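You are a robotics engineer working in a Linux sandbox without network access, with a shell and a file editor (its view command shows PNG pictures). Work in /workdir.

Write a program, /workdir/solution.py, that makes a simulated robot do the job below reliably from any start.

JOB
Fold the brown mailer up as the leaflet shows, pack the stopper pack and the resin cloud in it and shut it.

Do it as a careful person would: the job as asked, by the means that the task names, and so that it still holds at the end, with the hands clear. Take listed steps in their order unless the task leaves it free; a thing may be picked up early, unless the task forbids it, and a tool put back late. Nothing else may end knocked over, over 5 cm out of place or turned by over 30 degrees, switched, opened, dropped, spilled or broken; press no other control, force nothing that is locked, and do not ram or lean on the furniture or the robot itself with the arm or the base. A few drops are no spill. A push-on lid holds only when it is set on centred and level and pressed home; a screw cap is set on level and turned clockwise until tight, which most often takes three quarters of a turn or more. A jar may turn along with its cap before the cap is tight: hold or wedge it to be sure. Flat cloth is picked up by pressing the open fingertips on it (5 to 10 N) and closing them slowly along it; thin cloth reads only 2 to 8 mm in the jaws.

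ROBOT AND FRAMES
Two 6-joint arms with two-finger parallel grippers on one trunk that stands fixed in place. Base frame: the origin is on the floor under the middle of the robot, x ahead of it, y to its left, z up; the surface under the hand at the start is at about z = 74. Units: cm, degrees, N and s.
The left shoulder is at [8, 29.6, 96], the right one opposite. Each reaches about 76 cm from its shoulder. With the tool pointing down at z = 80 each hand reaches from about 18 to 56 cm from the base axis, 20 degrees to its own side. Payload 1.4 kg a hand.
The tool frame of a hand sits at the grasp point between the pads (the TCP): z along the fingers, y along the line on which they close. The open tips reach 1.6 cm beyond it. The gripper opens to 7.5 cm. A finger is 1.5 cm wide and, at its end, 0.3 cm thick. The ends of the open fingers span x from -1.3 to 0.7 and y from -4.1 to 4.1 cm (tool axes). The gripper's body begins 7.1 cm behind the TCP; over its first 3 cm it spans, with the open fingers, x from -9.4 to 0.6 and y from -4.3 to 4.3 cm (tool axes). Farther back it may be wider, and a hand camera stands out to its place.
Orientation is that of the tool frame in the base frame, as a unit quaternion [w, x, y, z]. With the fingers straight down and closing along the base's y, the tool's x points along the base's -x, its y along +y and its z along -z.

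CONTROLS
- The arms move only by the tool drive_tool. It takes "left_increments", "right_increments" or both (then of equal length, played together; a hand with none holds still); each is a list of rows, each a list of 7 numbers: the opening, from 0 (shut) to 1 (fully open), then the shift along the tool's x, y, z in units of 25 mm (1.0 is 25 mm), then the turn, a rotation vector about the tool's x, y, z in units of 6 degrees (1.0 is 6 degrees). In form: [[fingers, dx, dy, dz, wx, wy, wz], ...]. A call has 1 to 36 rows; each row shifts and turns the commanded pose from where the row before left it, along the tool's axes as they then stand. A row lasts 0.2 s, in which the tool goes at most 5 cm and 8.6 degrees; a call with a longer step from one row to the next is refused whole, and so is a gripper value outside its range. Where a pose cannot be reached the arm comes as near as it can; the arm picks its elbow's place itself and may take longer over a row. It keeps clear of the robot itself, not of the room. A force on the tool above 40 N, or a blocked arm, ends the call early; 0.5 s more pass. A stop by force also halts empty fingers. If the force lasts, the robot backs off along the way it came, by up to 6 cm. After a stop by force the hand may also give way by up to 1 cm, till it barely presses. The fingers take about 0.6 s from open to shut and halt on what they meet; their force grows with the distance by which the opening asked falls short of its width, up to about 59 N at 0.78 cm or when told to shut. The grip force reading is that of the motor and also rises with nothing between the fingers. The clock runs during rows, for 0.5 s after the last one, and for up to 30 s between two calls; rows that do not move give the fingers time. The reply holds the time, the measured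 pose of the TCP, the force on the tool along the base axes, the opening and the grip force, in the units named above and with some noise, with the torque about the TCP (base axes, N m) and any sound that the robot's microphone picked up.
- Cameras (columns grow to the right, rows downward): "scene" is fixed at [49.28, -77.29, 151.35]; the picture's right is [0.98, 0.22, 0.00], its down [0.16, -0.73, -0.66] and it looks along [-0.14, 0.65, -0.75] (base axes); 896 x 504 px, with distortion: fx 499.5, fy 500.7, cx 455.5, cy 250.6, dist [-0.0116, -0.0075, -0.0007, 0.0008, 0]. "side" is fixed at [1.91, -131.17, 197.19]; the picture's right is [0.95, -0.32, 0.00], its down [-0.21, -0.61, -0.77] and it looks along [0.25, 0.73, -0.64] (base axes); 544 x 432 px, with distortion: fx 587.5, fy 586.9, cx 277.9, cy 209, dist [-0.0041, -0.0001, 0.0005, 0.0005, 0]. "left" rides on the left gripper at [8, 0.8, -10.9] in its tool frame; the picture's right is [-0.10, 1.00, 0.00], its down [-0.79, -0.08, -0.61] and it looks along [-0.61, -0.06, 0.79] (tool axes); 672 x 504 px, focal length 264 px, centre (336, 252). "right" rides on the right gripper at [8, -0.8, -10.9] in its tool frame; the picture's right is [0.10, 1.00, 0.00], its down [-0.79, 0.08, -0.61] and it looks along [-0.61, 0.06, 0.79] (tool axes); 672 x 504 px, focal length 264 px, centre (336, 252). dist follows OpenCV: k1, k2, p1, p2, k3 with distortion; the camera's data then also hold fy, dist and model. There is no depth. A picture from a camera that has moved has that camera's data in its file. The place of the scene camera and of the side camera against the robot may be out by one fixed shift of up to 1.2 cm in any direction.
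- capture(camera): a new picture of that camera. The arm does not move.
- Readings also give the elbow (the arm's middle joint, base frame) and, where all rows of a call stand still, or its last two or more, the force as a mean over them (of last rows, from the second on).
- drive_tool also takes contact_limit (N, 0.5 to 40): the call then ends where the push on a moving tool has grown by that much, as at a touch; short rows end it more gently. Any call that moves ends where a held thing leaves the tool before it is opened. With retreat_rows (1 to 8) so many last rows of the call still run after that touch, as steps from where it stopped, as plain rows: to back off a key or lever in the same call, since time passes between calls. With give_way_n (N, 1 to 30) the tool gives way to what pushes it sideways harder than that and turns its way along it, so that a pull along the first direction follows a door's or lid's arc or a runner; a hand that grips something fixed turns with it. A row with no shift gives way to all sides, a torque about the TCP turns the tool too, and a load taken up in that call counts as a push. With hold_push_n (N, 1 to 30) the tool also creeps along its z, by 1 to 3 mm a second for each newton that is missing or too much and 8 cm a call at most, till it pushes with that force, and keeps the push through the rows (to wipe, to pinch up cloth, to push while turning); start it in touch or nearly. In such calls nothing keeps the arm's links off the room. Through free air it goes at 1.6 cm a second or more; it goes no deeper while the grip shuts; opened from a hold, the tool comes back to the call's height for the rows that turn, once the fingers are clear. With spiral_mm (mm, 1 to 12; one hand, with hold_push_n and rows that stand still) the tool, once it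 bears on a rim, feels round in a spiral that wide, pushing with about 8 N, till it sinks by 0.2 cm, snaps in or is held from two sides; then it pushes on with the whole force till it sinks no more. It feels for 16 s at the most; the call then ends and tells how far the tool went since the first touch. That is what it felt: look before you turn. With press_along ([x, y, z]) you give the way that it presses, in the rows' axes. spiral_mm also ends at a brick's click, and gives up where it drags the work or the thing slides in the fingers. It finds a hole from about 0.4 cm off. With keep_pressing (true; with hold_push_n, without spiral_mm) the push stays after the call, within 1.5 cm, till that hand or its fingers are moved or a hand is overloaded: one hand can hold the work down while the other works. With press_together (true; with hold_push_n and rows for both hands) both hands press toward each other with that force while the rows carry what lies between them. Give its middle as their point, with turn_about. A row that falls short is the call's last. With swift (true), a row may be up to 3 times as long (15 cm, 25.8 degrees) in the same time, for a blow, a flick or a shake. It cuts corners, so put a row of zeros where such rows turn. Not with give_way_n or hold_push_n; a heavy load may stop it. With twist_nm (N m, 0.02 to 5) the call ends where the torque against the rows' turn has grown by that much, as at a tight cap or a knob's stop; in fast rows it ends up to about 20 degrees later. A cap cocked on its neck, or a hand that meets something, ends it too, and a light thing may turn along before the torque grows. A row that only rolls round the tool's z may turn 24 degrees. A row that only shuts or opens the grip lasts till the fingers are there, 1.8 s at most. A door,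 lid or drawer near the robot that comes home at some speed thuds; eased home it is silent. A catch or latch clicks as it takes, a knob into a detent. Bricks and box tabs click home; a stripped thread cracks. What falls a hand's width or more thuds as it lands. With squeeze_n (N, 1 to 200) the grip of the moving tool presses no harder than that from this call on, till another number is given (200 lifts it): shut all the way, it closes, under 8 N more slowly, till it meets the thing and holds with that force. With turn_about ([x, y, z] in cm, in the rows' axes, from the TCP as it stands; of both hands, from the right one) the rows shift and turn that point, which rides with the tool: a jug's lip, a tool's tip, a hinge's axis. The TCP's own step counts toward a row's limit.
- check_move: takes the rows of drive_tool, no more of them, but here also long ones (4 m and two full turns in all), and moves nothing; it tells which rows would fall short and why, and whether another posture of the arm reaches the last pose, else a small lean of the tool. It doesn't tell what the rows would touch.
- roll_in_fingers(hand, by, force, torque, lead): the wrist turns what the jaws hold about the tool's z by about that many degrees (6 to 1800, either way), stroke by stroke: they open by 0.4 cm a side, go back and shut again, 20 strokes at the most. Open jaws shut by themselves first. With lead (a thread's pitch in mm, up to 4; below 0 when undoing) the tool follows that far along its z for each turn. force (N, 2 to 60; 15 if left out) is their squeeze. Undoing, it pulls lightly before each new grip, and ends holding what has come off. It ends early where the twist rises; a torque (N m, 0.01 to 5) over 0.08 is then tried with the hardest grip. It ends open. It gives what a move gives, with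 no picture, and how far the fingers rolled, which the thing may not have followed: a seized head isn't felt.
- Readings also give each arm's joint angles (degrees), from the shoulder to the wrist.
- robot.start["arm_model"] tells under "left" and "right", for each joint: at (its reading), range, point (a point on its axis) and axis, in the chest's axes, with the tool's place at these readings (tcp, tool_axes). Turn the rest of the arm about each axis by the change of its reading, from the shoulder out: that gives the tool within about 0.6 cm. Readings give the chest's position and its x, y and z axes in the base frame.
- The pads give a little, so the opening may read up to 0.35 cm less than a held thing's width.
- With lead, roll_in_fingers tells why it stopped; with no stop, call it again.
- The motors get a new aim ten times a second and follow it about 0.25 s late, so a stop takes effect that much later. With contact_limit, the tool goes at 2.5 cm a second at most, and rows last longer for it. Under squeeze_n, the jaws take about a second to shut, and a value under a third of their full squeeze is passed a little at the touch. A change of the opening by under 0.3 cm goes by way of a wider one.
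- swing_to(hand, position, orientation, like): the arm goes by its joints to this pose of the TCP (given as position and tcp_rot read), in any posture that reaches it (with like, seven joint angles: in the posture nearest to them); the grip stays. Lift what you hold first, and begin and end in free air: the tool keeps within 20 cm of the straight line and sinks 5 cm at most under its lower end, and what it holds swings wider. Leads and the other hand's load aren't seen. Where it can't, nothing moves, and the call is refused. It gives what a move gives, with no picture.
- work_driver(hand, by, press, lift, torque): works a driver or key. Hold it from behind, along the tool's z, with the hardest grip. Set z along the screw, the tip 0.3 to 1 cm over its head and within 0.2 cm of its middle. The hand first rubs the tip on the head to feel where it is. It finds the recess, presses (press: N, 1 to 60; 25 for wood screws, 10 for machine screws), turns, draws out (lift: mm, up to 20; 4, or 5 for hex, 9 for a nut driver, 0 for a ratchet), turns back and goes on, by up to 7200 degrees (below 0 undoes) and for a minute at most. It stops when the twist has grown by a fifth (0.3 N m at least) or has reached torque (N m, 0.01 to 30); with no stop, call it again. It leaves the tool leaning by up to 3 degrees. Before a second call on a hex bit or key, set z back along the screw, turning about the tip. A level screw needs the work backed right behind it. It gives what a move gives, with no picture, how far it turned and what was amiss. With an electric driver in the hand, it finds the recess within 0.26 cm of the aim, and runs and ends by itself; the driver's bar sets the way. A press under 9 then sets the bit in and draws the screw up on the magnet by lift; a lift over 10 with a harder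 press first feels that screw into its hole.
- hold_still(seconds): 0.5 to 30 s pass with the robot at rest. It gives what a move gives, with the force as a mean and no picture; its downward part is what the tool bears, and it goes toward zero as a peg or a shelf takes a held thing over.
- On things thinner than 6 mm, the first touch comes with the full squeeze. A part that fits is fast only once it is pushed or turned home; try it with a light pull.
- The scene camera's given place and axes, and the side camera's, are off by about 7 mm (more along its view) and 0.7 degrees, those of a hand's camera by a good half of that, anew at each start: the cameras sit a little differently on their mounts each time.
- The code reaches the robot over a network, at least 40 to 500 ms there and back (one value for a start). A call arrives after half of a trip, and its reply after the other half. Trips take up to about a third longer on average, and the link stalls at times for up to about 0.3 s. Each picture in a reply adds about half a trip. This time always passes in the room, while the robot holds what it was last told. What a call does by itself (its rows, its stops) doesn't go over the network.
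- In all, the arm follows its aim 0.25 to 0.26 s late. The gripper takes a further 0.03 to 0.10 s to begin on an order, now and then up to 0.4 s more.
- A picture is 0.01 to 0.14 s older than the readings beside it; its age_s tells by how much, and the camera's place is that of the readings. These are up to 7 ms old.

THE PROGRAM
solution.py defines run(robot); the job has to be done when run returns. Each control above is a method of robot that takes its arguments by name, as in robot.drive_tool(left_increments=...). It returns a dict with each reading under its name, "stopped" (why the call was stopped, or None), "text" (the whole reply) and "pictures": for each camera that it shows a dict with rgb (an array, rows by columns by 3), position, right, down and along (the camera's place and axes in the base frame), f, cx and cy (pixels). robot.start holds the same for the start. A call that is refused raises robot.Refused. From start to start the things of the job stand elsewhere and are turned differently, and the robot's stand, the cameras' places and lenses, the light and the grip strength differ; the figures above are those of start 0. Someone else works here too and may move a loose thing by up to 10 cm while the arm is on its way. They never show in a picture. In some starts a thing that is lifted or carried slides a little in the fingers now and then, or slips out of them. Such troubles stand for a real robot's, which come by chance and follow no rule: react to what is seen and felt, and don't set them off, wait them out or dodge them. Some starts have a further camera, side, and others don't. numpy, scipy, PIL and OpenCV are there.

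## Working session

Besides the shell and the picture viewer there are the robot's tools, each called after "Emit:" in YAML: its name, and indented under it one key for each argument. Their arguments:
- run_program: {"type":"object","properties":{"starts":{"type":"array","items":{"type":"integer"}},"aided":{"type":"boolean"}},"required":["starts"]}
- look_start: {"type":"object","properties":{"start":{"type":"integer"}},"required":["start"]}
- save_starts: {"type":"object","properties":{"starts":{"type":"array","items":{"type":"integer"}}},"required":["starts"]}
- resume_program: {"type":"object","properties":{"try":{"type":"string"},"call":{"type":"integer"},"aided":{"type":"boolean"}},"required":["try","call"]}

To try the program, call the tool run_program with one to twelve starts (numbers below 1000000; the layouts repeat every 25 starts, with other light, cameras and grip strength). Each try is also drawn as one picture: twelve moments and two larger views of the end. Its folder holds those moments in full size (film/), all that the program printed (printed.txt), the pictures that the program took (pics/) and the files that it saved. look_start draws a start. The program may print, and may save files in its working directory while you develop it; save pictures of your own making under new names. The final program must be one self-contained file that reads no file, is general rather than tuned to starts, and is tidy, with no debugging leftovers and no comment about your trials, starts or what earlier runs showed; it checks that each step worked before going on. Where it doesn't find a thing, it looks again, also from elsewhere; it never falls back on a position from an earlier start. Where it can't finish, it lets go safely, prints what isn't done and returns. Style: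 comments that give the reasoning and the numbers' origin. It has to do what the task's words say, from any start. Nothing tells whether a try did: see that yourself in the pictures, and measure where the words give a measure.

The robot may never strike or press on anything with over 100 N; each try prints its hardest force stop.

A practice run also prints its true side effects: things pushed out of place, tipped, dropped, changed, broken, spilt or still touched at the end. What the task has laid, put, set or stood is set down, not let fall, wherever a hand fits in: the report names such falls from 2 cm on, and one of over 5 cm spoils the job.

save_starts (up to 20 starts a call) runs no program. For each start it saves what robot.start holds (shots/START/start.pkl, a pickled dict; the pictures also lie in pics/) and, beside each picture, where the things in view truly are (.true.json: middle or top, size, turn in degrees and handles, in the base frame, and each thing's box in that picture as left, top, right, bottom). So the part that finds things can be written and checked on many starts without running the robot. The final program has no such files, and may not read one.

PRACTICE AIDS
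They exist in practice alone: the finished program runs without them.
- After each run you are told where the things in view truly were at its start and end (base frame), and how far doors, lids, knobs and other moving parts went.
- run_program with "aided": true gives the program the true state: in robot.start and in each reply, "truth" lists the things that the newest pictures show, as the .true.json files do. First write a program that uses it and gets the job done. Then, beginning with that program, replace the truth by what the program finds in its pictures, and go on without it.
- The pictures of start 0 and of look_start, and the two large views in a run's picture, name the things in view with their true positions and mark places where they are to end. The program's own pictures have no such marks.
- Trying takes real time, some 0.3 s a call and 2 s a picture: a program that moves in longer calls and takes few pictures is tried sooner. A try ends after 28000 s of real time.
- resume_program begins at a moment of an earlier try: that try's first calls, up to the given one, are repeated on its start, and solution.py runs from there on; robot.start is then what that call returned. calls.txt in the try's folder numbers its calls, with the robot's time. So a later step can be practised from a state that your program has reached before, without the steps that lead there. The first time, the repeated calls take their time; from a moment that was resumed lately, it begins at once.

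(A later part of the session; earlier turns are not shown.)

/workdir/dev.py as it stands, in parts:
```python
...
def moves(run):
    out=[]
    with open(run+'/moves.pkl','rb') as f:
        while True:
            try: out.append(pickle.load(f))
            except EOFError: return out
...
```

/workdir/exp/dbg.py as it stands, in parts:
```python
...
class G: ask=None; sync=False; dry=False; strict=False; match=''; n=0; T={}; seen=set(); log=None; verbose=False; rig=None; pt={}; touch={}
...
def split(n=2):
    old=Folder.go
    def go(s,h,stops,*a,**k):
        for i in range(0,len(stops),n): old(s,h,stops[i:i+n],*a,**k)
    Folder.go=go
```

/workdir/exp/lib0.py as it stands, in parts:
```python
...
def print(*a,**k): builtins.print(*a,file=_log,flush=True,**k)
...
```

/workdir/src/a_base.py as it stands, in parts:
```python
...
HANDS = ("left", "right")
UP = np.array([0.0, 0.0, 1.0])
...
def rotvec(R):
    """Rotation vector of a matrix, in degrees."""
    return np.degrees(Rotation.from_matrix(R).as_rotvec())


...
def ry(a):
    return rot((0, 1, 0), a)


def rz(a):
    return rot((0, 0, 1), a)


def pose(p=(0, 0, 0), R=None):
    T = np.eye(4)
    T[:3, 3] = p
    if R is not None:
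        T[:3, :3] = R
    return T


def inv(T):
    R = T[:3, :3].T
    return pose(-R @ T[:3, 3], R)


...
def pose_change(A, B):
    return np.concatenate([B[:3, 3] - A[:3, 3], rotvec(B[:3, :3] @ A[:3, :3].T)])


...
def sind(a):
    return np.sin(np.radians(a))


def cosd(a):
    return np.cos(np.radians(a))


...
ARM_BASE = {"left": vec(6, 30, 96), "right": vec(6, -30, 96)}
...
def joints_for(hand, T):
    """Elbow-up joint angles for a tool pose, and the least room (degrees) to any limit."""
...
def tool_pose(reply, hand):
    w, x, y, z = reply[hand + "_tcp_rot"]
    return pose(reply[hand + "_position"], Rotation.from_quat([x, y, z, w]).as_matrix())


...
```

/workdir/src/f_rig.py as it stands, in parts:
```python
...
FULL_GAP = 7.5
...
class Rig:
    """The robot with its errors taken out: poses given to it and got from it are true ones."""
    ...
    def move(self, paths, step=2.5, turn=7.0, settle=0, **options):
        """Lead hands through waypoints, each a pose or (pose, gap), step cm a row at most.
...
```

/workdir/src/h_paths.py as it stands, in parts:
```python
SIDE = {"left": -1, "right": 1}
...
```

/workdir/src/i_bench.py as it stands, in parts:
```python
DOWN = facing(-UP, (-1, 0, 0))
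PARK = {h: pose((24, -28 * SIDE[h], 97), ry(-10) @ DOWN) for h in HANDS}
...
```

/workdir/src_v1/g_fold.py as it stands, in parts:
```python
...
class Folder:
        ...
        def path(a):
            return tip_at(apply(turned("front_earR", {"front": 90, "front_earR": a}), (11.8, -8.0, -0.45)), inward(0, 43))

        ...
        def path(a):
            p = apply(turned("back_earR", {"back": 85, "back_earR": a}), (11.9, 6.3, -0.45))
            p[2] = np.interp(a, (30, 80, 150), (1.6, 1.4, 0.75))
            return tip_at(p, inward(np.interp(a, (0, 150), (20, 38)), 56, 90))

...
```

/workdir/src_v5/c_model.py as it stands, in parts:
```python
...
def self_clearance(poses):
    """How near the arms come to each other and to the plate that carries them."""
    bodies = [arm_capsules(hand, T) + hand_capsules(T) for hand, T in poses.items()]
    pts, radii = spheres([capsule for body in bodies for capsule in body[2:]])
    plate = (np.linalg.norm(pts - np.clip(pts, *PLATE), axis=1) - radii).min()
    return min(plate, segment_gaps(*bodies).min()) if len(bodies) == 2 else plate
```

View /workdir/v/a.jpg

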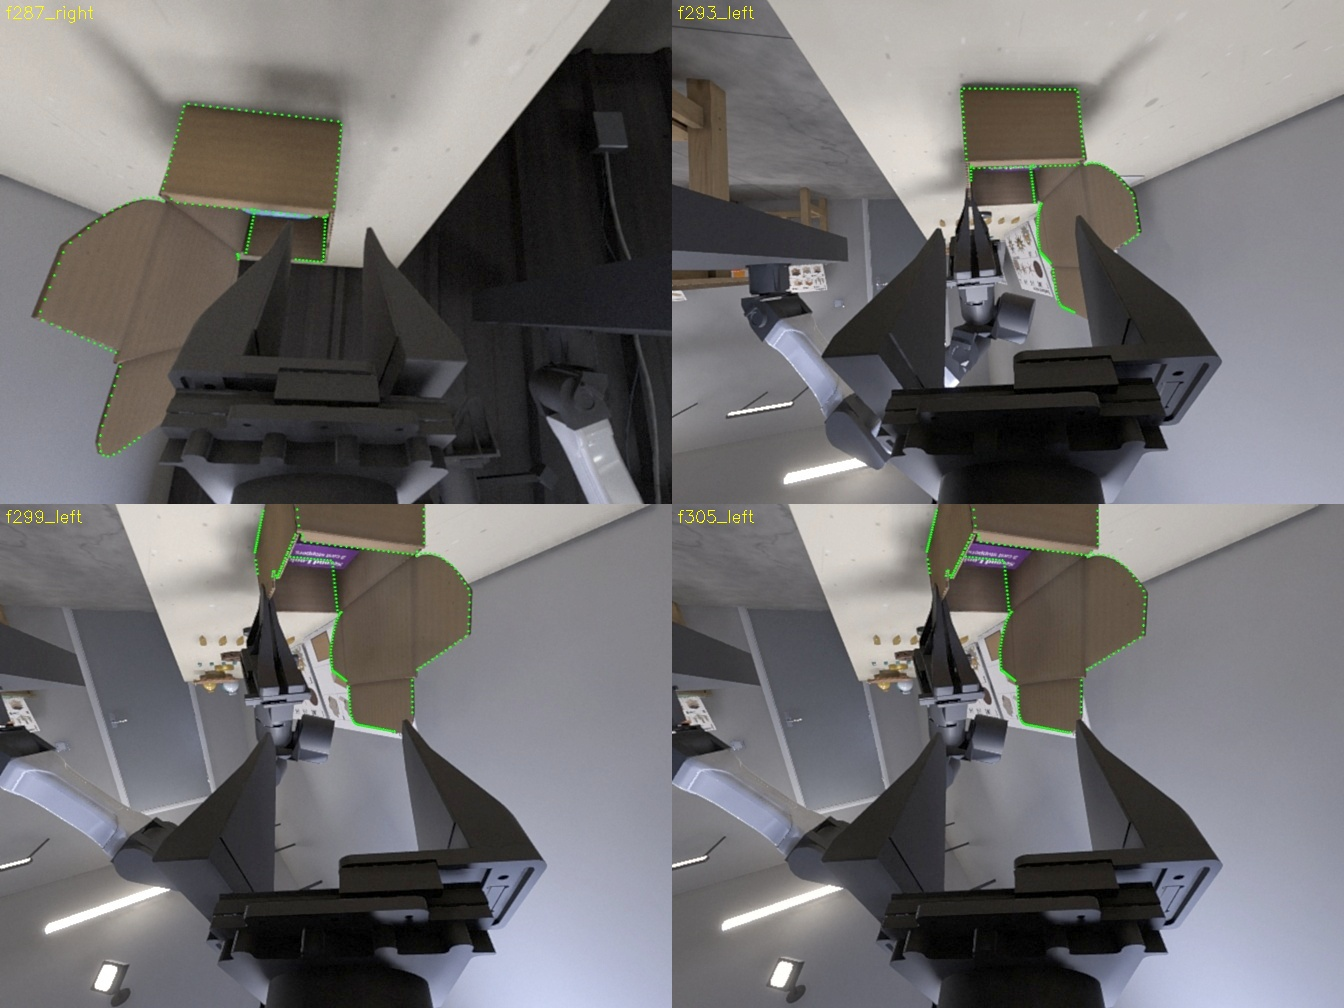

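```bash
cd /workdir && cat > exp/ld.py <<'E'
import pickle,numpy as np,glob
def load(f):
    o=[]
    with open(f,'rb') as h:
        while True:
            try:o.append(pickle.load(h))
            except EOFError: return o
E
python3 - <<'E'
import sys; sys.path.insert(0,'exp')
from ld import *
for s,lo,hi,h in ((9,293,345,'left'),(18,140,192,'left')):
    print(s,[(k,r[h+'_finger_gap'],round(r[h+'_grip_force'])) for k,c,r in load(f'runs/077_start{s}/moves.pkl') if lo<=k<=hi and r[h+'_finger_gap']<1])
# all small gaps with high force
for d in sorted(glob.glob('runs/077_*')):
    M=load(d+'/moves.pkl')
    for h in('left','right'):
        g=np.array([r[h+'_finger_gap'] for k,c,r in M if r[h+'_finger_gap']<.5]); 
        print(d[9:],h[0],np.histogram(g,[-1,-.02,.02,.05,.08,.11,.14,.17,.2,.25,.3,.5])[0],end=' | ')
    print()
E
./lw 77/9 pack wings | sed -E 's/ (frontE|backE|top|inner)[LR]:[^ ]*//g' | grep "l \[1[01]"
```

```text
9 [(295, 0.0, 40), (301, 0.0, 41), (307, 0.0, 42), (313, 0.0, 42), (332, 0.0, 42), (338, 0.0, 43), (344, 0.21, 55)]
18 [(142, 0.0, 38), (151, 0.0, 41), (160, 0.0, 41), (169, 0.0, 40), (189, 0.22, 53), (190, 0.22, 52), (191, 0.19, 53), (192, 0.19, 53)]
start0 l [ 0 33  0  0  0  0  0  6 49  5  3] | start0 r [ 0 36  0  0  0  0  0  0 48  3  0] | 
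start11 l [ 0 20  0  0  0  0  0  0 53  5  2] | start11 r [ 0 26  0  0  0  0  0  0 53  0  0] | 
start12 l [ 0 30  0  0  0  0  0  0 53  5  2] | start12 r [ 0 34  0  0  0  0  0  0 47  4  0] | 
start13 l [ 0 41  0  0  0  0  0  0 48  6  2] | start13 r [ 0 39  0  0  0  0  0  0 52  4  0] | 
start14 l [ 0 41  0  0  0  0  0  0 52  5  2] | start14 r [ 0 39  0  0  0  0  0  0 49  3  0] | 
start15 l [ 0 19  0  0  0  0  0  0  7 17  2] | start15 r [ 0 21  0  0  0  0  0  0 93 22  0] | 
start16 l [ 0 21  0  0  0  0  0  0  4  5  1] | start16 r [ 0 37  0  0  0  0  0  0  0  9  0] | 
start17 l [ 0 20  0  0  0  0  0  2 50  5  1] | start17 r [ 0 26  0  0  0  0  0  0 15 34  0] | 
start18 l [ 0 42  0  0  0  0  0  5  3 49  1] | start18 r [ 0 40  0  0  0  0  0  0 20 67  0] | 
start3 l [ 0 69  0  0  0  0  0  0 19 23  2] | start3 r [  0  64   0   0   0   0   0   0 102  13   0] | 
start5 l [ 0 32  0  0  0  0  0  3 32 16  1] | start5 r [ 0 35  0  0  0  0  0  2 53  1  0] | 
start9 l [ 0 61  0  0  0  0  0  5 46  5  1] | start9 r [ 0 54  0  0  0  0  0  2 22 65  0] | 
294 l [10.9 7.1 10.7] [0 -0.2 -0.2] F [0 9 -2] g 4.5
300 l [10.9 6.2 10.9] [0.9 0.1 0.5] F [11 6 7] g 4.5
306 l [10.9 6.3 10.9] [0.9 1 0.1] F [7 8 5] g 4.5
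312 l [11 5.8 10.9] [0.8 0.1 0.8] F [11 6 10] g 4.5
331 l [10.9 6.1 10.9] [0.7 0.1 0.8] F [10 -2 9] g 4.5
337 l [10.9 6.2 10.9] [0.1 0 -0.2] F [1 9 -1] g 4.5
343 l [11 5.8 10.9] [-0.2 0.2 0.5] F [0 -1 1] g 4.5
346 l [10.3 -1.4 13.7] [-0.1 0.3 0.2] F [-2 3 -2] g 2.6
356 l [10 -5 8.1] [-0.2 0.2 0.5] F [0 -4 0] g 4.0
```

```bash
cd /workdir && sed -n '/^def arm_chain/,$p' src/a_base.py; cat exp/e1.py; cat mk; python3 - <<'E'
import sys; sys.path.insert(0,'exp')
from ld import *
exec(open('src/a_base.py').read())
for k,c,r in load('runs/077_start9/moves.pkl'):
    if k in(292,294,295,298,300,301,306,337,338,343,344): print(k,r['left_joint angles'],joints_for('left',c['left'])[0].round(),r['left_position'],r['left_force'])
E
```

```text
def arm_chain(hand, q):
    """Tool pose for joint angles, with a point on each joint's axis and that axis."""
    R1 = rz(q[0])
    R2 = R1 @ ry(q[1])
    R3 = R2 @ ry(q[2])
    R4 = R3 @ ry(q[3])
    R5 = R4 @ rz(q[4])
    R = R5 @ rx(q[5]) @ TOOL_AT_ZERO
    shoulder = ARM_BASE[hand] + 2.0 * R1[:, 0]
    elbow = shoulder + UPPER_ARM * R2[:, 2]
    pitch = elbow + R3 @ (24.5, 0, 6.0)
    wrist = pitch + WRIST_LINK * R4[:, 0]
    points = np.array([ARM_BASE[hand], shoulder, elbow, pitch, wrist, wrist])
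    axes = np.array([UP, R1[:, 1], R1[:, 1], R1[:, 1], R4[:, 2], R5[:, 0]])
    return pose(wrist - R @ WRIST_IN_TOOL, R), points, axes


def within_reach(hand, T, margin):
    """The nearest pose that leaves the joints a margin; the fingertips' place counts more than the lean."""
    q, room = joints_for(hand, T)
    if room >= margin:
        return T
    low, high = JOINT_LOW + margin, JOINT_HIGH - margin
    low[2] = FOREARM_BEND - 80 + margin  # the elbow stays bent

    def error(q):
        return pose_change(T @ pose(TIP), arm_chain(hand, q)[0] @ pose(TIP)) * (1, 1, 1, 0.06, 0.06, 0.06)

    return arm_chain(hand, least_squares(error, np.clip(q, low, high), bounds=(low, high), max_nfev=12).x)[0]


JOINT_STIFFNESS = vec(250, 280, 250, 35, 14, 11)  # N m per radian, from force readings against lag


def pushing(hand, T, force, point):
    """The pose to command so that the soft arm, held at T, exerts a force with a point of its tool."""
    _, points, axes = arm_chain(hand, joints_for(hand, T)[0])
    p = apply(T, point)
    J = np.cross(axes, p - points)
    bend = J @ force / 100 / JOINT_STIFFNESS
    R = from_rotvec(np.degrees(bend @ axes)) @ T[:3, :3]
    return pose(p + bend @ J - R @ point, R)
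def run(robot):
    main(robot)
#!/bin/bash
# mk exp.py [checkpoint.pkl ...]
cd /workdir; cat src/*.py exp/dbg.py > solution.py
e=$1; shift
python3 - "$@" >> solution.py <<'PY'
import sys,re,os
o={}
for p in sys.argv[1:]:
    name=p.split('ck_')[1][:-4]
    t=[float(l.split()[5]) for l in open(os.path.dirname(p)+'/log.txt') if l.startswith('CHECKPOINT '+name+' ')][-1]
    o[t]=(name,open(p,'rb').read())
print('BLOBS='+repr(o))
PY
cat $e >> solution.py; python3 -m py_compile solution.py
292 [-1.7, 22.5, 0.0, 107.2, 35.8, 39.7, -62.2] [  2.  23.  17.  36. -50.  63.] [44.37, 20.83, 88.48] [0.3, -0.7, 1.2]
294 [0.0, 74.6, 0.0, 25.3, 88.9, 26.9, -89.0] [  0.  73. -63.  87. -63.  89.] [55.64, 17.17, 86.09] [8.8, 0.4, -1.6]
295 [0.1, 75.1, 0.0, 23.8, 89.2, 26.9, -89.0] [  0.  73. -63.  87. -63.  89.] [55.9, 17.08, 86.28] [8.2, 1.5, -1.6]
298 [-3.3, 2.3, 0.0, 132.0, 2.9, 32.9, -33.6] [  3.   2.  42.   3. -56.  33.] [41.33, 19.37, 93.53] [5.3, 2.0, -1.0]
300 [-0.8, 71.0, 0.0, 30.6, 88.3, 27.3, -89.4] [ -0.  71. -59.  87. -63.  89.] [55.07, 17.96, 86.93] [5.7, 11.5, 7.4]
301 [-0.9, 71.0, 0.0, 28.4, 82.6, 24.5, -90.2] [ -0.  71. -59.  87. -63.  89.] [57.68, 17.48, 88.24] [6.5, 8.6, 13.8]
306 [-0.4, 73.1, 0.0, 26.8, 87.2, 27.9, -93.3] [ -0.  73. -61.  87. -62.  92.] [56.41, 17.66, 86.45] [8.0, 7.5, 5.2]
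337 [0.4, 72.2, 0.0, 29.6, 87.4, 27.1, -91.7] [ -0.  72. -60.  87. -63.  91.] [55.35, 16.81, 86.24] [9.3, 1.4, -1.1]
338 [0.5, 72.3, 0.0, 28.8, 87.2, 27.0, -91.8] [ -0.  72. -60.  87. -63.  91.] [55.61, 16.71, 86.52] [7.9, 1.5, -1.5]
343 [0.5, 66.4, 0.0, 39.8, 79.5, 26.4, -85.7] [ -0.  65. -47.  78. -63.  85.] [55.11, 16.66, 86.87] [-1.1, -0.1, 1.4]
344 [0.5, 66.5, 0.0, 40.0, 79.2, 26.4, -85.1] [ -0.  65. -47.  78. -63.  85.] [55.05, 16.6, 86.72] [-0.7, 0.7, 0.4]
```

```bash
cd /workdir && python3 - <<'E'
import sys; sys.path.insert(0,'exp')
from ld import *
exec(open('src/a_base.py').read())
for k,c,r in load('runs/077_start18/moves.pkl'):
    if k in(136,137,140,141,142,149,184,187,188,189): print(k,*[(r[h+'_joint angles'],r[h+'_force'],r[h+'_finger_gap']) for h in('left','right')])
E
./lw 77/18 front back | sed -E 's/ (frontE|backE|top|inner)[LR]:[^ ]*//g' | tail -22; ls runs/077_start18 runs/077_start18/film | grep -v "^[pf][0-9]"|tr '\n' ' '; sed -n '138,143p' runs/077_start18/calls.txt | cut -c1-200
```

```text
136 ([6.9, -19.9, 0.0, 121.7, 66.4, 93.3, 6.0], [0.3, -1.3, -0.6], 7.46) ([19.4, 61.4, 0.0, 56.5, 80.1, 53.1, -114.0], [-6.9, -4.3, 4.9], 0.26)
137 ([6.9, -19.9, 0.0, 121.7, 66.4, 93.3, 6.0], [-0.6, 0.0, 0.0], 7.46) ([21.1, 44.2, 0.0, 88.5, 44.1, 50.0, -86.0], [5.8, -0.5, 6.0], 0.26)
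140 ([1.1, 59.1, 0.0, 58.5, 63.2, 40.5, -16.4], [-6.2, -1.1, 0.1], 6.02) ([16.5, 43.2, 0.0, 85.7, 51.8, 40.4, -91.0], [5.1, 0.8, -1.6], 0.26)
141 ([5.1, 63.5, 0.0, 58.3, 53.4, 40.2, -9.7], [1.5, 0.8, 0.0], 6.02) ([16.5, 43.2, 0.0, 85.7, 51.8, 40.4, -91.0], [4.9, 0.2, -2.3], 0.26)
142 ([5.1, 63.1, 0.0, 59.3, 52.4, 40.1, -9.1], [6.3, 1.3, -1.7], 0.0) ([16.5, 43.1, 0.0, 85.8, 51.8, 40.4, -91.0], [4.8, 1.8, -0.7], 0.26)
149 ([-0.4, 63.6, 0.0, 50.2, 69.2, 40.4, -20.1], [-6.6, -0.9, 1.2], 6.02) ([17.6, 42.4, 0.0, 87.0, 49.8, 40.5, -88.8], [2.5, -0.2, -0.8], 0.26)
184 ([7.0, -20.0, 0.0, 121.6, 66.2, 93.5, 6.1], [0.4, 0.0, 0.4], 7.49) ([24.2, 45.5, 0.0, 86.4, 43.9, 48.4, -80.5], [4.7, 3.1, 4.2], 0.26)
187 ([-1.4, 60.8, 0.0, 55.8, 67.3, 40.5, -20.7], [-7.0, -1.5, 0.5], 6.02) ([20.2, 41.0, 0.0, 89.8, 45.5, 40.6, -85.2], [0.1, 0.7, -1.6], 0.26)
188 ([2.5, 61.8, 0.0, 62.0, 55.6, 40.3, -14.5], [4.6, 1.3, -1.9], 6.02) ([20.2, 41.0, 0.0, 89.8, 45.5, 40.6, -85.2], [-0.3, -0.1, -1.0], 0.26)
189 ([2.5, 61.5, 0.0, 62.7, 55.1, 38.6, -12.8], [0.4, 0.8, 0.3], 0.22) ([20.2, 41.0, 0.0, 89.8, 46.2, 41.0, -84.8], [0.1, 0.4, -2.0], 0.26)
spot [46 3 -71] -> [46 2 -70] 18 14
spot [46 3 -71] -> [44 4 -105] 18 -109
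== fold back 0
179 r [10 -5.4 8.1] [0.1 -0.3 -0.2] F [0 -3 1] g 3.9
180 46.3 3.2 -71 err -0.2 -0.2 1 m 196/204
181 r [4.8 -5.3 4.7] [0 -0.3 -0.1] F [0 -1 1] g 3.5
183 r [4.8 -5.2 4.3] [0 -0.2 0.1] F [1 -7 5] g 0.3
spot [46 3 -71] -> [46 2 -70] 18 14
185 l [14.7 9.8 9.4] [-0.3 0 0.1] F [1 -9 1] g 6.0
186 46.0 2.9 -70 err 0.1 -0.1 0 tilt 2 m 252/262
187 r [5.8 -5.4 8.3] [0.2 -0.3 -0.6] F [-1 0 -2] g 0.3
188 l [10.6 8.3 6.1] [-0.1 0 0 ] F [0 5 -2] g 6.0
190 l [10.8 7.2 3.2] [-0.6 0 0.6] F [-1 9 -2] g 0.2
191 l [10.9 5.2 3.8] [-0.6 -0.2 0.6] F [5 5 -2] g 0.2
193 r [8.7 -5.8 8.9] [-0.1 -0.2 -0.4] F [1 6 -2] g 4.5
most left 142
195 l [10.8 2.7 3 ] [-1.1 -0.3 0.9] F [1 0 5] g 0.2
197 l [15.1 5.6 6.5] [-0.3 0 0 ] F [-1 -1 -2] g 3.0
198 l [17 -3 13] [-0.3 -0.1 -0.1] F [-1 4 0] g 7.5
199 45.3 1.6 -72 err -0.8 -0.3 -0 back:82~1(82) wingL:-1~1(-8) m 231/244
@back 199 t=581

runs/077_start18: calls.txt ck_back.pkl ck_clear.pkl ck_earsL.pkl ck_earsR.pkl ck_end.pkl ck_front.pkl ck_lid.pkl ck_pack.pkl ck_sideL.pkl ck_sideR.pkl ck_survey.pkl ck_wings.pkl film film.png log.txt map.png moves.pkl pics printed.txt shots.pkl solution.py  runs/077_start18/film: 00_0s.png 01_32s.png 02_81s.png 03_113s.png 04_157s.png 05_227s.png 06_384s.png 07_538s.png 08_757s.png 09_886s.png 10_1038s.png 11_1139s.png 138 384.1 s drive_tool
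139 384.3 s capture
140 387.5 s drive_tool
141 390.1 s drive_tool
142 391.9 s drive_tool
143 394.9 s drive_tool
```

```bash
cd /workdir && cat > solution.py <<'E'
import cv2
def run(robot):
    for c in ('scene','left','right'):
        r=robot.capture(camera=c); cv2.imwrite(f'q_{c}.jpg',r['pictures'][c]['rgb'][:,:,::-1])
        for t in r['truth']:
            if c=='left' and t['name'] in('brown mailer','brown mailer left back ear','brown mailer back wall','brown mailer front wall'): print({k:t[k] for k in t if k in('name','centre','tilt','yaw','now','handles')})
E
```

```text
(no output)
```

Emit:
resume_program:
  try: "077_start18"
  call: 141
  aided: true

```text
start 18: the program ran to its end; ended at 392 s after 3 calls; force stops 0; side effects: mailer front is still touched; picture: runs/078_start18/film.png
truly, at the start (base frame, cm): brown mailer middle [43.5, -8.5, 74.2], turned -105.0 degrees; stopper pack middle [50.9, -34.8, 75.0], turned 27.0 degrees; brown mailer inside top [43.9, -8.6, 74.3], turned -105.0 degrees; resin cloud middle [54.5, 33.7, 74.9], turned 156.0 degrees; brown mailer right front ear middle [32.8, -16.7, 74.2], turned to -0.0 degrees (shut 90.0, open 0.0); brown mailer front wall middle [35.5, -6.3, 74.2], turned to -0.0 degrees (shut 90.0, open 0.0); brown mailer right outer wall middle [40.3, -20.1, 74.2], turned to 0.0 degrees (shut 90.0, open 0.0); brown mailer left front ear middle [38.5, 4.0, 74.2], turned to -0.0 degrees (shut 90.0, open 0.0); brown mailer right wall top middle [39.4, -23.5, 74.2], turned to -0.0 degrees (shut 90.0, open 0.0); brown mailer right inner wall middle [38.5, -26.7, 74.2], turned to -0.0 degrees (shut 90.0, open 0.0); brown mailer right back ear middle [48.5, -21.1, 74.2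], turned to -0.0 degrees (shut 90.0, open 0.0); brown mailer left outer wall middle [46.6, 3.0, 74.2], turned to 0.0 degrees (shut 90.0, open 0.0); brown mailer left wall top middle [47.6, 6.4, 74.2], turned to -0.0 degrees (shut 90.0, open 0.0); brown mailer left inner wall middle [48.5, 9.7, 74.2], turned to -0.0 degrees (shut 90.0, open 0.0); brown mailer back wall middle [51.5, -10.7, 74.2], turned to -0.0 degrees (shut 90.0, open 0.0); brown mailer right lid wing middle [56.7, -22.5, 74.2], turned to -0.0 degrees (shut 90.0, open 0.0)
truly, at the end (base frame, cm): brown mailer middle [47.3, -0.1, 76.8], turned -70.0 degrees; stopper pack middle [62.0, -38.3, 75.0], turned -9.0 degrees; brown mailer inside top [47.7, 0.1, 76.9], turned -70.0 degrees; resin cloud middle [54.5, 33.7, 74.9], turned 156.0 degrees; brown mailer left back ear middle [51.3, 12.8, 77.3], turned to 0.9 degrees (shut 90.0, open 0.0); brown mailer right front ear middle [45.9, -12.3, 79.1], turned to -1.2 degrees (shut 90.0, open 0.0); brown mailer front wall middle [42.4, -2.2, 80.4], turned to 81.8 degrees (shut 90.0, open 0.0); brown mailer left lid wing middle [59.3, 14.9, 76.6], turned to 0.8 degrees (shut 90.0, open 0.0); brown mailer left outer wall middle [43.3, 11.2, 78.1], turned to 0.1 degrees (shut 90.0, open 0.0); brown mailer left wall top middle [42.1, 14.5, 78.4], turned to 0.4 degrees (shut 90.0, open 0.0); brown mailer right outer wall middle [51.3, -11.3, 75.6], turned to 0.4 degrees (shut 90.0, open 0.0); brown mailer left inner wall middle [41.0, 17.6, 78.8], turned to 0.3 degrees (shut 90.0, open 0.0); brown mailer right wall top middle [52.5, -14.6, 75.3], turned to 0.1 degrees (shut 90.0, open 0.0); brown mailer back wall middle [55.1, 2.8, 76.2], turned to 0.4 degrees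 (shut 90.0, open 0.0); brown mailer left front ear middle [38.8, 7.9, 81.4], turned to -1.2 degrees (shut 90.0, open 0.0); brown mailer lid middle [62.7, 5.6, 75.6], turned to 0.3 degrees (shut 90.0, open 0.0)
truly, parts that move: brown mailer right front ear turns from 90 (shut) to 0 (open) degrees: -0 at the start, -11.2 to 0.2 on the way, -1.2 at the end; brown mailer front wall turns from 90 (shut) to 0 (open) degrees: -0 at the start, -0 to 141.9 on the way, 81.8 at the end; brown mailer right outer wall turns from 90 (shut) to 0 (open) degrees: 0 at the start, -0.8 to 0.4 on the way, 0.4 at the end; brown mailer left front ear turns from 90 (shut) to 0 (open) degrees: -0 at the start, -11.2 to 0.1 on the way, -1.2 at the end; brown mailer right wall top turns from 90 (shut) to 0 (open) degrees: -0 at the start, -0 to 0.4 on the way, 0.1 at the end; brown mailer right inner wall turns from 90 (shut) to 0 (open) degrees: -0 at the start, -0 to 0.8 on the way, 0.1 at the end; brown mailer right back ear turns from 90 (shut) to 0 (open) degrees: -0 at the start, -0 to 0.9 on the way, 0.9 at the end; brown mailer left outer wall turns from 90 (shut) to 0 (open) degrees: 0 at the start, -0.1 to 1.1 on the way, 0.1 at the end
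{'name': 'brown mailer', 'centre': [47.3, 0.0, 76.8], 'yaw': -70.0, 'tilt': 8}
{'name': 'brown mailer left back ear', 'centre': [51.3, 12.8, 77.3], 'handles': [[50.4, 14.3, 77.6]], 'now': 0.9}
{'name': 'brown mailer front wall', 'centre': [42.4, -2.2, 80.3], 'now': 81.8}
{'name': 'brown mailer back wall', 'centre': [55.1, 2.8, 76.2], 'now': 0.4}
```

```bash
cd /workdir && python3 - <<'E'
import cv2
im=cv2.imread('runs/078_start18/q_scene.jpg'); print(im.shape)
E
./mont v/a.jpg 2 672 runs/078_start18/q_left.jpg runs/078_start18/q_right.jpg
```

```text
(504, 896, 3)
```

View /workdir/v/a.jpg

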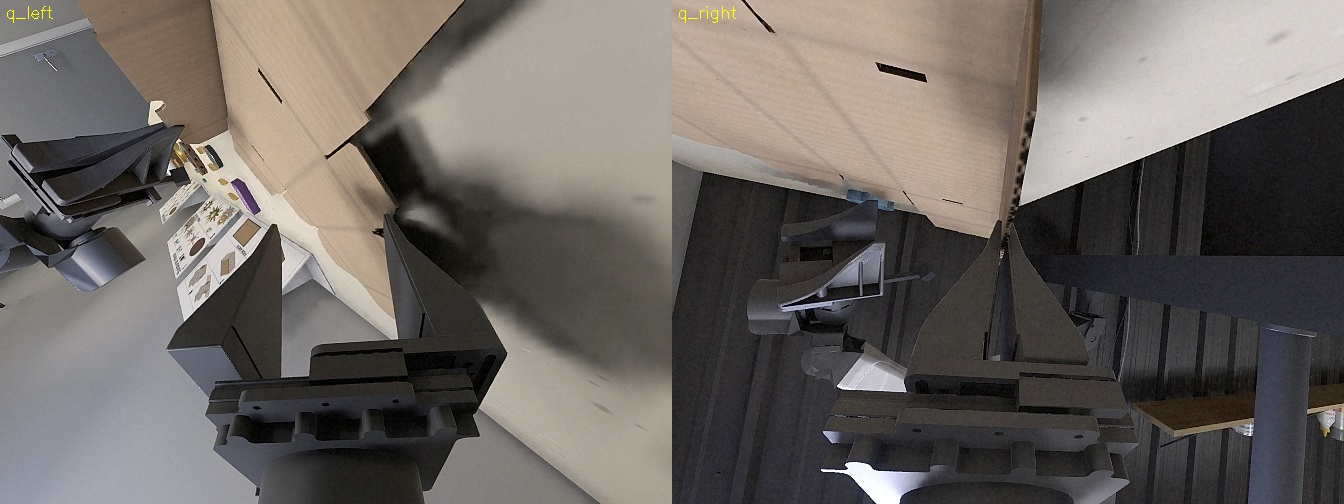

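```bash
cd /workdir && grep -h "out of reach, app" runs/0[5-7]*/log.txt | sed -E 's/^[0-9]+ +>> //; s/hand out of reach, approached as far as the arm can//' | cut -c1-200 | sort | uniq -c | sort -rn | head -30; python3 - <<'E'
import sys,re; sys.path.insert(0,'exp')
from ld import *
exec(open('src/a_base.py').read())
for d in glob.glob('runs/07[57]_*'):
    M=load(d+'/moves.pkl')
    for i,(k,c,r) in enumerate(M[:-1]):
        if 'out of reach' in r['text']:
            h='left' if 'left hand' in r['text'] else 'right'
            print(d[5:],k,h,re.search(r'can: (rows? [^(]*)',r['text'])[1],re.findall(r'short by (\S+) cm and (\S+)',r['text']),pose_change(c[h],tool_pose(r,h)).round(1),'next',pose_change(M[i+1][1][h],tool_pose(M[i+1][2],h)).round(1))
E
```

```text
      3 left : row 1 (row 1: the arm would meet the robot's body; short by 0.4 cm and 0.0 degrees)
      2 left : row 4 (row 4: the arm would meet the robot's body; short by 0.6 cm and 0.0 degrees)
      2 left : row 4 (row 4: the arm would meet the robot's body; short by 0.5 cm and 0.0 degrees)
      2 left : row 1 (row 1: the arm would meet the robot's body; short by 1.1 cm and 0.0 degrees)
      1 right : row 5 (row 5: joint 4 at its end (1 is at the shoulder); short by 0.9 cm and 1.0 degrees)
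      1 right : row 1 (row 1: the arm can't take that pose from this posture; short by 0.0 cm and 5.0 degrees)
      1 right : row 1 (row 1: the arm can't take that pose from this posture; short by 0.0 cm and 3.0 degrees)
      1 left : row 9 (row 9: the arm would meet the other arm; short by 0.7 cm and 1.0 degrees)
      1 left : row 6 (row 6: the arm would meet the robot's body; short by 1.5 cm and 1.0 degrees)
      1 left : row 6 (row 6: the arm would meet the robot's body; short by 0.5 cm and 0.0 degrees)
      1 left : row 5 (row 5: the arm would meet the robot's body; short by 2.1 cm and 3.0 degrees)
      1 left : row 4 (row 4: the arm would meet the robot's body; short by 0.9 cm and 0.0 degrees)
      1 left : row 4 (row 4: the arm would meet the robot's body; short by 0.7 cm and 0.0 degrees)
      1 left : row 4 (row 4: joint 4 at its end (1 is at the shoulder); short by 1.7 cm and 0.0 degrees)
      1 left : row 4 (row 4: joint 4 at its end (1 is at the shoulder); short by 1.6 cm and 1.0 degrees)
      1 left : row 4 (row 4: joint 4 at its end (1 is at the shoulder); short by 1.6 cm and 0.0 degrees)
      1 left : row 3 (row 3: the arm would meet the other arm; short by 0.9 cm and 0.0 degrees)
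      1 left : row 3 (row 3: the arm would meet the other arm; short by 0.4 cm and 0.0 degrees)
      1 left : row 3 (row 3: joint 4 at its end (1 is at the shoulder); short by 0.5 cm and 0.0 degrees)
      1 left : row 2 (row 2: the arm would meet the robot's body; short by 1.7 cm and 0.0 degrees)
      1 left : row 2 (row 2: the arm would meet the robot's body; short by 1.3 cm and 0.0 degrees)
      1 left : row 2 (row 2: the arm would meet the other arm; short by 1.0 cm and 1.0 degrees)
      1 left : row 18 (row 18: the arm would meet the other arm; short by 2.1 cm and 2.0 degrees)
      1 left : row 13 (row 13: the arm would meet the robot's body; short by 1.0 cm and 1.0 degrees)
      1 left : row 1 (row 1: the arm would meet the robot's body; short by 1.5 cm and 0.0 degrees)
      1 left : row 1 (row 1: the arm would meet the robot's body; short by 1.1 cm and 3.0 degrees)
      1 left : row 1 (row 1: the arm would meet the robot's body; short by 1.0 cm and 0.0 degrees)
      1 left : row 1 (row 1: the arm would meet the robot's body; short by 0.7 cm and 0.0 degrees)
      1 left : row 1 (row 1: the arm would meet the other arm; short by 2.3 cm and 2.0 degrees)
      1 left : row 1 (row 1: the arm can't take that pose from this posture; short by 0.0 cm and 4.0 degrees)
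077_start3 391 left row 4  [('0.9', '0.0')] [-3.6 12.8 -0.2 -5.6 -1.2 -0.1] next [ 0.   0.1  0.2  0.2 -0.   0.7]
077_start3 456 left row 5  [('2.1', '3.0')] [ -8.5   8.1  -0.2   6.5   7.2 -11.5] next [-0.  -0.  -0.2 -0.1  0.1  0.9]
077_start3 510 left row 1  [('1.5', '0.0')] [-3.1  1.3  5.7  0.2  0.1  0.9] next [ 0.  -0.1 -0.1 -0.5 -0.7  0. ]
077_start3 521 left row 1  [('1.1', '0.0')] [-2.6  1.1  5.4  0.5 -0.2  0.8] next [ 0.2  0.1  0.1 -0.5 -0.5 -0.1]
077_start3 532 left row 1  [('0.4', '0.0')] [-2.2  0.9  4.9  0.3  0.   1.2] next [ 0.1 -0.  -0.2 -0.6 -0.4  0.4]
077_start3 546 left row 2  [('1.3', '0.0')] [-1.7  1.3  4.4  0.6 -0.  -1.3] next [ 0.4 -0.1 -0.3 -0.6 -0.4  0.3]
077_start3 557 left row 1  [('1.1', '0.0')] [-2.6  1.   5.5  0.5  0.1  1.3] next [ 0.2 -0.   0.1 -0.6 -0.6  0.2]
077_start3 568 left row 1  [('1.0', '0.0')] [-2.6  1.1  5.4  0.5 -0.   1. ] next [-0.  -0.2 -0.1 -0.6 -0.3 -0.1]
077_start3 579 left row 1  [('0.7', '0.0')] [-2.2  1.2  4.9  0.1  0.   0.5] next [ 0.1 -0.  -0.  -0.6 -0.5  0.2]
077_start3 590 left row 2  [('1.7', '0.0')] [-2.1  1.4  4.7  0.5 -0.2  0.3] next [ 0.4 -0.  -0.3 -0.4 -0.5  0.1]
077_start3 601 left row 1  [('0.4', '0.0')] [-2.3  0.9  5.   0.3  0.   0.5] next [ 0.1  0.1 -0.2 -0.6 -0.4  0.4]
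077_start3 612 left row 1  [('0.4', '0.0')] [-2.   0.8  5.1  0.5 -0.2  0.3] next [ 0.1 -0.  -0.2 -0.8 -0.3  0.6]
077_start12 197 right row 1  [('0.0', '3.0')] [ 0.9 -0.   0.4  0.7 -2.9  0.4] next [-0.9 -0.4 -0.8 -0.   0.1 -0.2]
077_start16 108 right row 1  [('0.0', '5.0')] [-1.  -1.1  0.2 -2.2  4.3 -3.4] next [-0.  0.  0.  0.  0.  0.]
077_start0 353 left row 1  [('0.0', '4.0')] [ 1.6 -0.1  0.6  0.1 -4.6 -0.8] next [-1.5  0.  -0.8 -0.   0.1  0.5]
```

```bash
cd /workdir && sed -n '/^def gripper_pieces/,$p' src/c_model.py; python3 - <<'E'
import sys,re; sys.path.insert(0,'exp')
from ld import *
for f in 'a_base b_cam c_model'.split(): exec(open(f'src/{f}.py').read())
print(ARM_BASE)
M=load('runs/077_start3/moves.pkl')
for i,(k,c,r) in enumerate(M):
    if k in(391,456,508,510,519,521,530,532,546,601):
        T=tool_pose(r,'left'); print(k,r['left_joint angles'],r['left_position'],T[:3,2].round(2),round(self_clearance({'left':T}),1),round(self_clearance({'left':c['left']}),1), joints_for('left',c['left']))
E
```

```text
def gripper_pieces(gap):
    """Convex pieces of the gripper in the tool frame."""
    pieces = [block((-9.4, 0.7), (-4.5, 4.5), (-8.3, -5.4)), block((-7.4, -1.4), (-3, 3), (-19.5, -8.3))]
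    for s in (-1, 1):
        rings = [block((x0, x1), (s * gap / 2, s * (gap / 2 + t)), (z,)) for z, x0, x1, t in FINGER]
        pieces += [np.vstack(pair) for pair in zip(rings, rings[1:])]
    return pieces


def arm_capsules(hand, T):
    """The arm's links, wrist motors and camera as (end, end, radius) in the base frame."""
    _, P, A = arm_chain(hand, joints_for(hand, T)[0])
    lift = np.cross(unit(P[3] - P[2]), A[2])
    return [(P[1], P[2], 4.0), (P[2], P[2] + 5.5 * lift, 4.5), (P[2] + 5.5 * lift, P[3], 3.8),
            (P[3], P[4] + 6 * A[4], 3.8), (P[4] + 3 * A[4], P[4] + 7 * A[4], 3.6),
            (*apply(T, [(-4.4, 0, -9), (-4.4, 0, -17)]), 3.3),
            (*apply(T, [(-1.5, 0, -11.8), (8, 0, -11.8)]), 0.8),
            (*apply(T, [(8.4, -0.8, -11.8), (8.4, 0.8, -11.8)]), 1.8)]


def segment_gaps(A, B):
    """Least distances between two lists of capsules, as a table."""
    s = np.linspace(0, 1, 9)[:, None, None]
    a0, a1, ra = (np.array(c) for c in zip(*A))
    b0, b1, rb = (np.array(c) for c in zip(*B))
    p = (a0 + s * (a1 - a0))[:, :, None] - b0
    d = b1 - b0
    t = np.clip((p * d).sum(-1) / (d * d).sum(-1), 0, 1)
    return np.linalg.norm(p - t[..., None] * d, axis=-1).min(0) - ra[:, None] - rb


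def hand_capsules(T):
    palm = [(*apply(T, [(x, -3, -6.5), (x, 3, -6.5)]), 2.0) for x in (-7.6, -4.4, -1.2)]
    return palm + [(*apply(T, [(0, 0, 1.0), (x, 0, -4.5)]), 0.7) for x in (0, -6.5)]


def spheres(capsules):
    a, b, r = (np.array(c) for c in zip(*capsules))
    return np.vstack([a, (a + b) / 2, b]), np.tile(r, 3)


PLATE = vec(-5, -38, 82), vec(16, 38, 89.3)  # opposite corners


def self_clearance(poses):
    """How near the arms come to each other and to the plate that carries them."""
    bodies = [arm_capsules(hand, T) + hand_capsules(T) for hand, T in poses.items()]
    pts, radii = spheres([capsule for body in bodies for capsule in body[2:]])
    plate = (np.linalg.norm(pts - np.clip(pts, *PLATE), axis=1) - radii).min()
    return min(plate, segment_gaps(*bodies).min()) if len(bodies) == 2 else plate
{'left': array([ 6., 30., 96.]), 'right': array([  6., -30.,  96.])}
391 [-39.9, 4.7, 0.0, 151.4, -9.7, 77.8, -24.1] [29.78, 47.61, 80.12] [ 0.55  0.19 -0.81] 3.6 2.2 (array([  2.24348921,   1.35435865,  65.0577852 , -10.50536563,
        14.15479465,  -3.87176251]), np.float64(19.94221479676746))
456 [-47.4, -1.7, 0.0, 153.6, 9.0, 66.3, -39.7] [24.31, 43.87, 80.03] [ 0.5  -0.05 -0.87] 3.2 1.2 (array([ 21.14031154,   0.888244  ,  67.16149228, -13.30502911,
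       -14.61014543,  -0.65023008]), np.float64(17.83850771911814))
508 [-66.2, -1.2, 0.0, 139.7, 45.9, 54.6, -98.1] [20.03, 46.73, 84.53] [ 0.5  -0.29 -0.81] 5.3 5.6 (array([ 65.81304426,  -0.62224239,  48.62924869,  46.91084067,
       -35.45237377,  98.66033356]), np.float64(19.339666438576117))
510 [-66.1, -0.6, 0.0, 139.8, 45.3, 54.5, -98.0] [20.13, 46.74, 84.31] [ 0.5  -0.29 -0.81] 5.3 5.1 (array([ 57.3148289 ,   9.90964607,  56.01087678,  23.05844098,
       -35.87120452,  88.30473409]), np.float64(28.989123224771944))
519 [-65.1, -1.5, 0.0, 139.9, 45.3, 54.4, -96.7] [20.44, 46.55, 84.6] [ 0.51 -0.29 -0.81] 5.3 5.8 (array([ 64.80602997,  -0.2507413 ,  48.25071023,  46.23247658,
       -35.56306064,  97.44821444]), np.float64(20.551785564126064))
521 [-64.4, -0.8, 0.0, 140.6, 43.3, 54.4, -96.1] [20.72, 46.46, 84.08] [ 0.51 -0.29 -0.81] 5.1 5.1 (array([ 57.1116798 ,   9.87409019,  56.06631965,  22.90162335,
       -35.88531892,  88.06192405]), np.float64(28.933680351267398))
530 [-64.3, -1.4, 0.0, 139.5, 45.4, 54.5, -96.1] [20.67, 46.45, 84.65] [ 0.5  -0.3  -0.81] 5.4 5.8 (array([ 64.60473561,  -0.31564259,  48.3277995 ,  46.09138457,
       -35.59800752,  97.21264621]), np.float64(20.787353794011636))
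532 [-63.1, 0.2, 0.0, 141.1, 41.4, 54.4, -95.2] [21.09, 46.27, 83.57] [ 0.5  -0.3  -0.81] 5.0 5.2 (array([ 57.12588732,  10.27912885,  55.54914488,  23.73518888,
       -35.90113299,  89.3086944 ]), np.float64(28.691305597125506))
546 [-62.8, 2.2, 0.0, 140.6, 39.8, 54.3, -95.5] [21.48, 46.74, 83.04] [ 0.5  -0.3  -0.81] 5.4 5.1 (array([ 57.67087798,   9.61242684,  56.42748412,  22.50322483,
       -35.91303804,  87.5348131 ]), np.float64(28.57251588046357))
601 [-63.4, 0.0, 0.0, 141.2, 41.7, 54.3, -95.2] [21.04, 46.28, 83.64] [ 0.5  -0.3  -0.81] 5.0 5.1 (array([ 57.13672314,   9.94283974,  56.04291618,  22.91893373,
       -35.96710056,  88.13397447]), np.float64(28.957083816911577))
```

View /workdir/runs/077_start3/film/10_1494s.png

```text
The path /workdir/runs/077_start3/film/10_1494s.png does not exist. Please provide a valid path.
```

```bash
cd /workdir && ls runs/077_start3/film; cp $(ls runs/077_start3/film/09*) v/a.png
```

```text
00_0s.png
01_40s.png
02_89s.png
03_151s.png
04_244s.png
05_352s.png
06_601s.png
07_782s.png
08_968s.png
09_1124s.png
10_1218s.png
11_1370s.png
```

View /workdir/v/a.png

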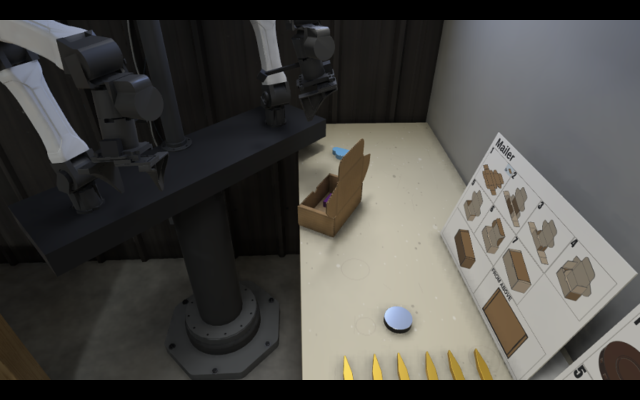

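```bash
cd /workdir && cat > exp/probe.py <<'E'
def run(robot):
    rig=Rig(robot); G.rig=rig
    rig.move({h:(PARK[h],FULL_GAP) for h in HANDS},4,8)
    rng=np.random.default_rng(1); out=[]
    for h in HANDS:
        s=-SIDE[h]
        rig.move({h:pose((30,42*s,100),rz(25*s)@ry(-25)@DOWN)},4,8)
        n=0
        while n<(330 if h=='left' else 120):
            az=rng.uniform(-60,85); r=rng.uniform(17,33)
            p=ARM_BASE[h]*(1,1,0)+(r*cosd(az),s*r*sind(az),76)
            T=pose(p,rz(s*(az+rng.uniform(-100,100)))@ry(-rng.uniform(10,50))@DOWN)
            U=pose(20*UP)@T
            if min(joints_for(h,pose(z*UP)@T)[1] for z in (0,10,20))<4 or self_clearance({h:U})<3: continue
            if min(self_clearance({h:pose(z*UP)@T}) for z in range(0,21,4))>8: continue
            rows=[]; A=rig.command[h]
            for B in (U,T):
                D=inv(A)@B; rows.append([1.0,*map(float,D[:3,3]/2.5),*map(float,rotvec(D[:3,:3])/6)]); A=B
            t=robot.check_move(**{h+'_increments':rows})['text']; out.append((h,T,t)); n+=1
        rig.move({h:PARK[h]},4,8)
    pickle.dump(out,open('probe.pkl','wb'))
E
./mk exp/probe.py
```

```text
(no output)
```

Emit:
run_program:
  starts: [3]
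  aided: true

```text
start 3: the program ran to its end; ended at 53 s after 455 calls; force stops 0; side effects: none; picture: runs/079_start3/film.png
truly, at the start (base frame, cm): brown mailer middle [41.8, 30.9, 74.1], turned -25.0 degrees; stopper pack middle [54.5, 6.9, 75.0], turned 42.0 degrees; brown mailer inside top [41.9, 31.3, 74.3], turned -25.0 degrees; resin cloud middle [15.2, 49.8, 74.9], turned -90.0 degrees; brown mailer left inner wall middle [24.7, 39.1, 74.1], turned to -0.0 degrees (shut 90.0, open 0.0); brown mailer left lid wing middle [39.8, 50.1, 74.1], turned to 0.0 degrees (shut 90.0, open 0.0); brown mailer left back ear middle [35.5, 42.9, 74.1], turned to 0.0 degrees (shut 90.0, open 0.0); brown mailer left wall top middle [27.8, 37.6, 74.1], turned to -0.0 degrees (shut 90.0, open 0.0); brown mailer left outer wall middle [30.9, 36.1, 74.1], turned to -0.0 degrees (shut 90.0, open 0.0); brown mailer lid middle [48.8, 45.8, 74.1], turned to -0.0 degrees (shut 90.0, open 0.0); brown mailer tuck flap middle [52.2, 52.8, 74.1], turned to -0.0 degrees (shut 90.0, open 0.0); brown mailer left front ear middle [28.5, 28.2, 74.1], turned to -0.0 degrees (shut 90.0, open 0.0); brown mailer back wall middle [45.3, 38.4, 74.1], turned to -0.0 degrees (shut 90.0, open 0.0)
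truly, at the end (base frame, cm): brown mailer middle [41.8, 30.9, 74.1], turned -25.0 degrees; stopper pack middle [54.5, 6.9, 75.0], turned 42.0 degrees; brown mailer inside top [41.9, 31.3, 74.3], turned -25.0 degrees; resin cloud middle [15.2, 49.8, 74.9], turned -90.0 degrees; brown mailer left front ear middle [28.5, 28.2, 74.1], turned to -0.0 degrees (shut 90.0, open 0.0); brown mailer left wall top middle [27.8, 37.6, 74.1], turned to -0.0 degrees (shut 90.0, open 0.0); brown mailer left outer wall middle [30.9, 36.1, 74.1], turned to -0.0 degrees (shut 90.0, open 0.0); brown mailer left inner wall middle [24.7, 39.1, 74.1], turned to -0.0 degrees (shut 90.0, open 0.0); brown mailer front wall middle [38.2, 23.5, 74.1], turned to 0.0 degrees (shut 90.0, open 0.0); brown mailer left back ear middle [35.5, 42.9, 74.1], turned to 0.0 degrees (shut 90.0, open 0.0); brown mailer back wall middle [45.3, 38.4, 74.1], turned to -0.0 degrees (shut 90.0, open 0.0); brown mailer right front ear middle [48.0, 18.9, 74.1], turned to -0.0 degrees (shut 90.0, open 0.0); brown mailer left lid wing middle [39.8, 50.1, 74.1], turned to 0.0 degrees (shut 90.0, open 0.0); brown mailer right outer wall middle [52.6, 25.8, 74.1], turned to -0.0 degrees (shut 90.0, open 0.0); brown mailer lid middle [48.8, 45.8, 74.1], turned to -0.0 degrees (shut 90.0, open 0.0); brown mailer right back ear middle [55.0, 33.7, 74.1], turned to 0.0 degrees (shut 90.0, open 0.0)
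truly, parts that move: brown mailer left inner wall turns from 90 (shut) to 0 (open) degrees: -0 at the start, -0 to -0 on the way, -0 at the end; brown mailer left lid wing turns from 90 (shut) to 0 (open) degrees: 0 at the start, 0 to 0 on the way, 0 at the end; brown mailer left back ear turns from 90 (shut) to 0 (open) degrees: 0 at the start, 0 to 0 on the way, 0 at the end; brown mailer left wall top turns from 90 (shut) to 0 (open) degrees: -0 at the start, -0 to -0 on the way, -0 at the end; brown mailer left outer wall turns from 90 (shut) to 0 (open) degrees: -0 at the start, -0 to -0 on the way, -0 at the end; brown mailer lid turns from 90 (shut) to 0 (open) degrees: -0 at the start, -0 to -0 on the way, -0 at the end; brown mailer tuck flap turns from 90 (shut) to 0 (open) degrees: -0 at the start, -0 to -0 on the way, -0 at the end; brown mailer left front ear turns from 90 (shut) to 0 (open) degrees: -0 at the start, -0 to -0 on the way, -0 at the end
```

```bash
cd /workdir && python3 - <<'E'
import sys,re,pickle,collections
for f in 'a_base b_cam c_model'.split(): exec(open(f'src/{f}.py').read())
D=pickle.load(open('runs/079_start3/probe.pkl','rb'))
c=collections.Counter(re.sub(r'-?\d+\.\d+','#',t)[:230] for h,T,t in D)
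for k,v in c.most_common(8): print(v,k)
E
```

```text
208 every row is in reach
140 left hand would fall short: row 2 (row 2: the arm would meet the robot's body; short by # cm and # degrees; no clear posture reaches the last pose from here; it does with the tool turned by [#, #, #] degrees about the base axes)
52 right hand would fall short: row 2 (row 2: the arm would meet the robot's body; short by # cm and # degrees; no clear posture reaches the last pose from here; it does with the tool turned by [#, #, #] degrees about the base axes)
33 left hand would fall short: row 2 (row 2: the arm would meet the robot's body; short by # cm and # degrees; no clear posture reaches the last pose from here)
13 right hand would fall short: row 2 (row 2: the arm would meet the robot's body; short by # cm and # degrees; no clear posture reaches the last pose from here)
2 left hand would fall short: row 2 (row 2: the arm would meet the robot's body; short by # cm and # degrees; another posture of the arm reaches the last pose)
2 right hand would fall short: row 2 (row 2: the arm would meet the robot's body; short by # cm and # degrees; another posture of the arm reaches the last pose)
```

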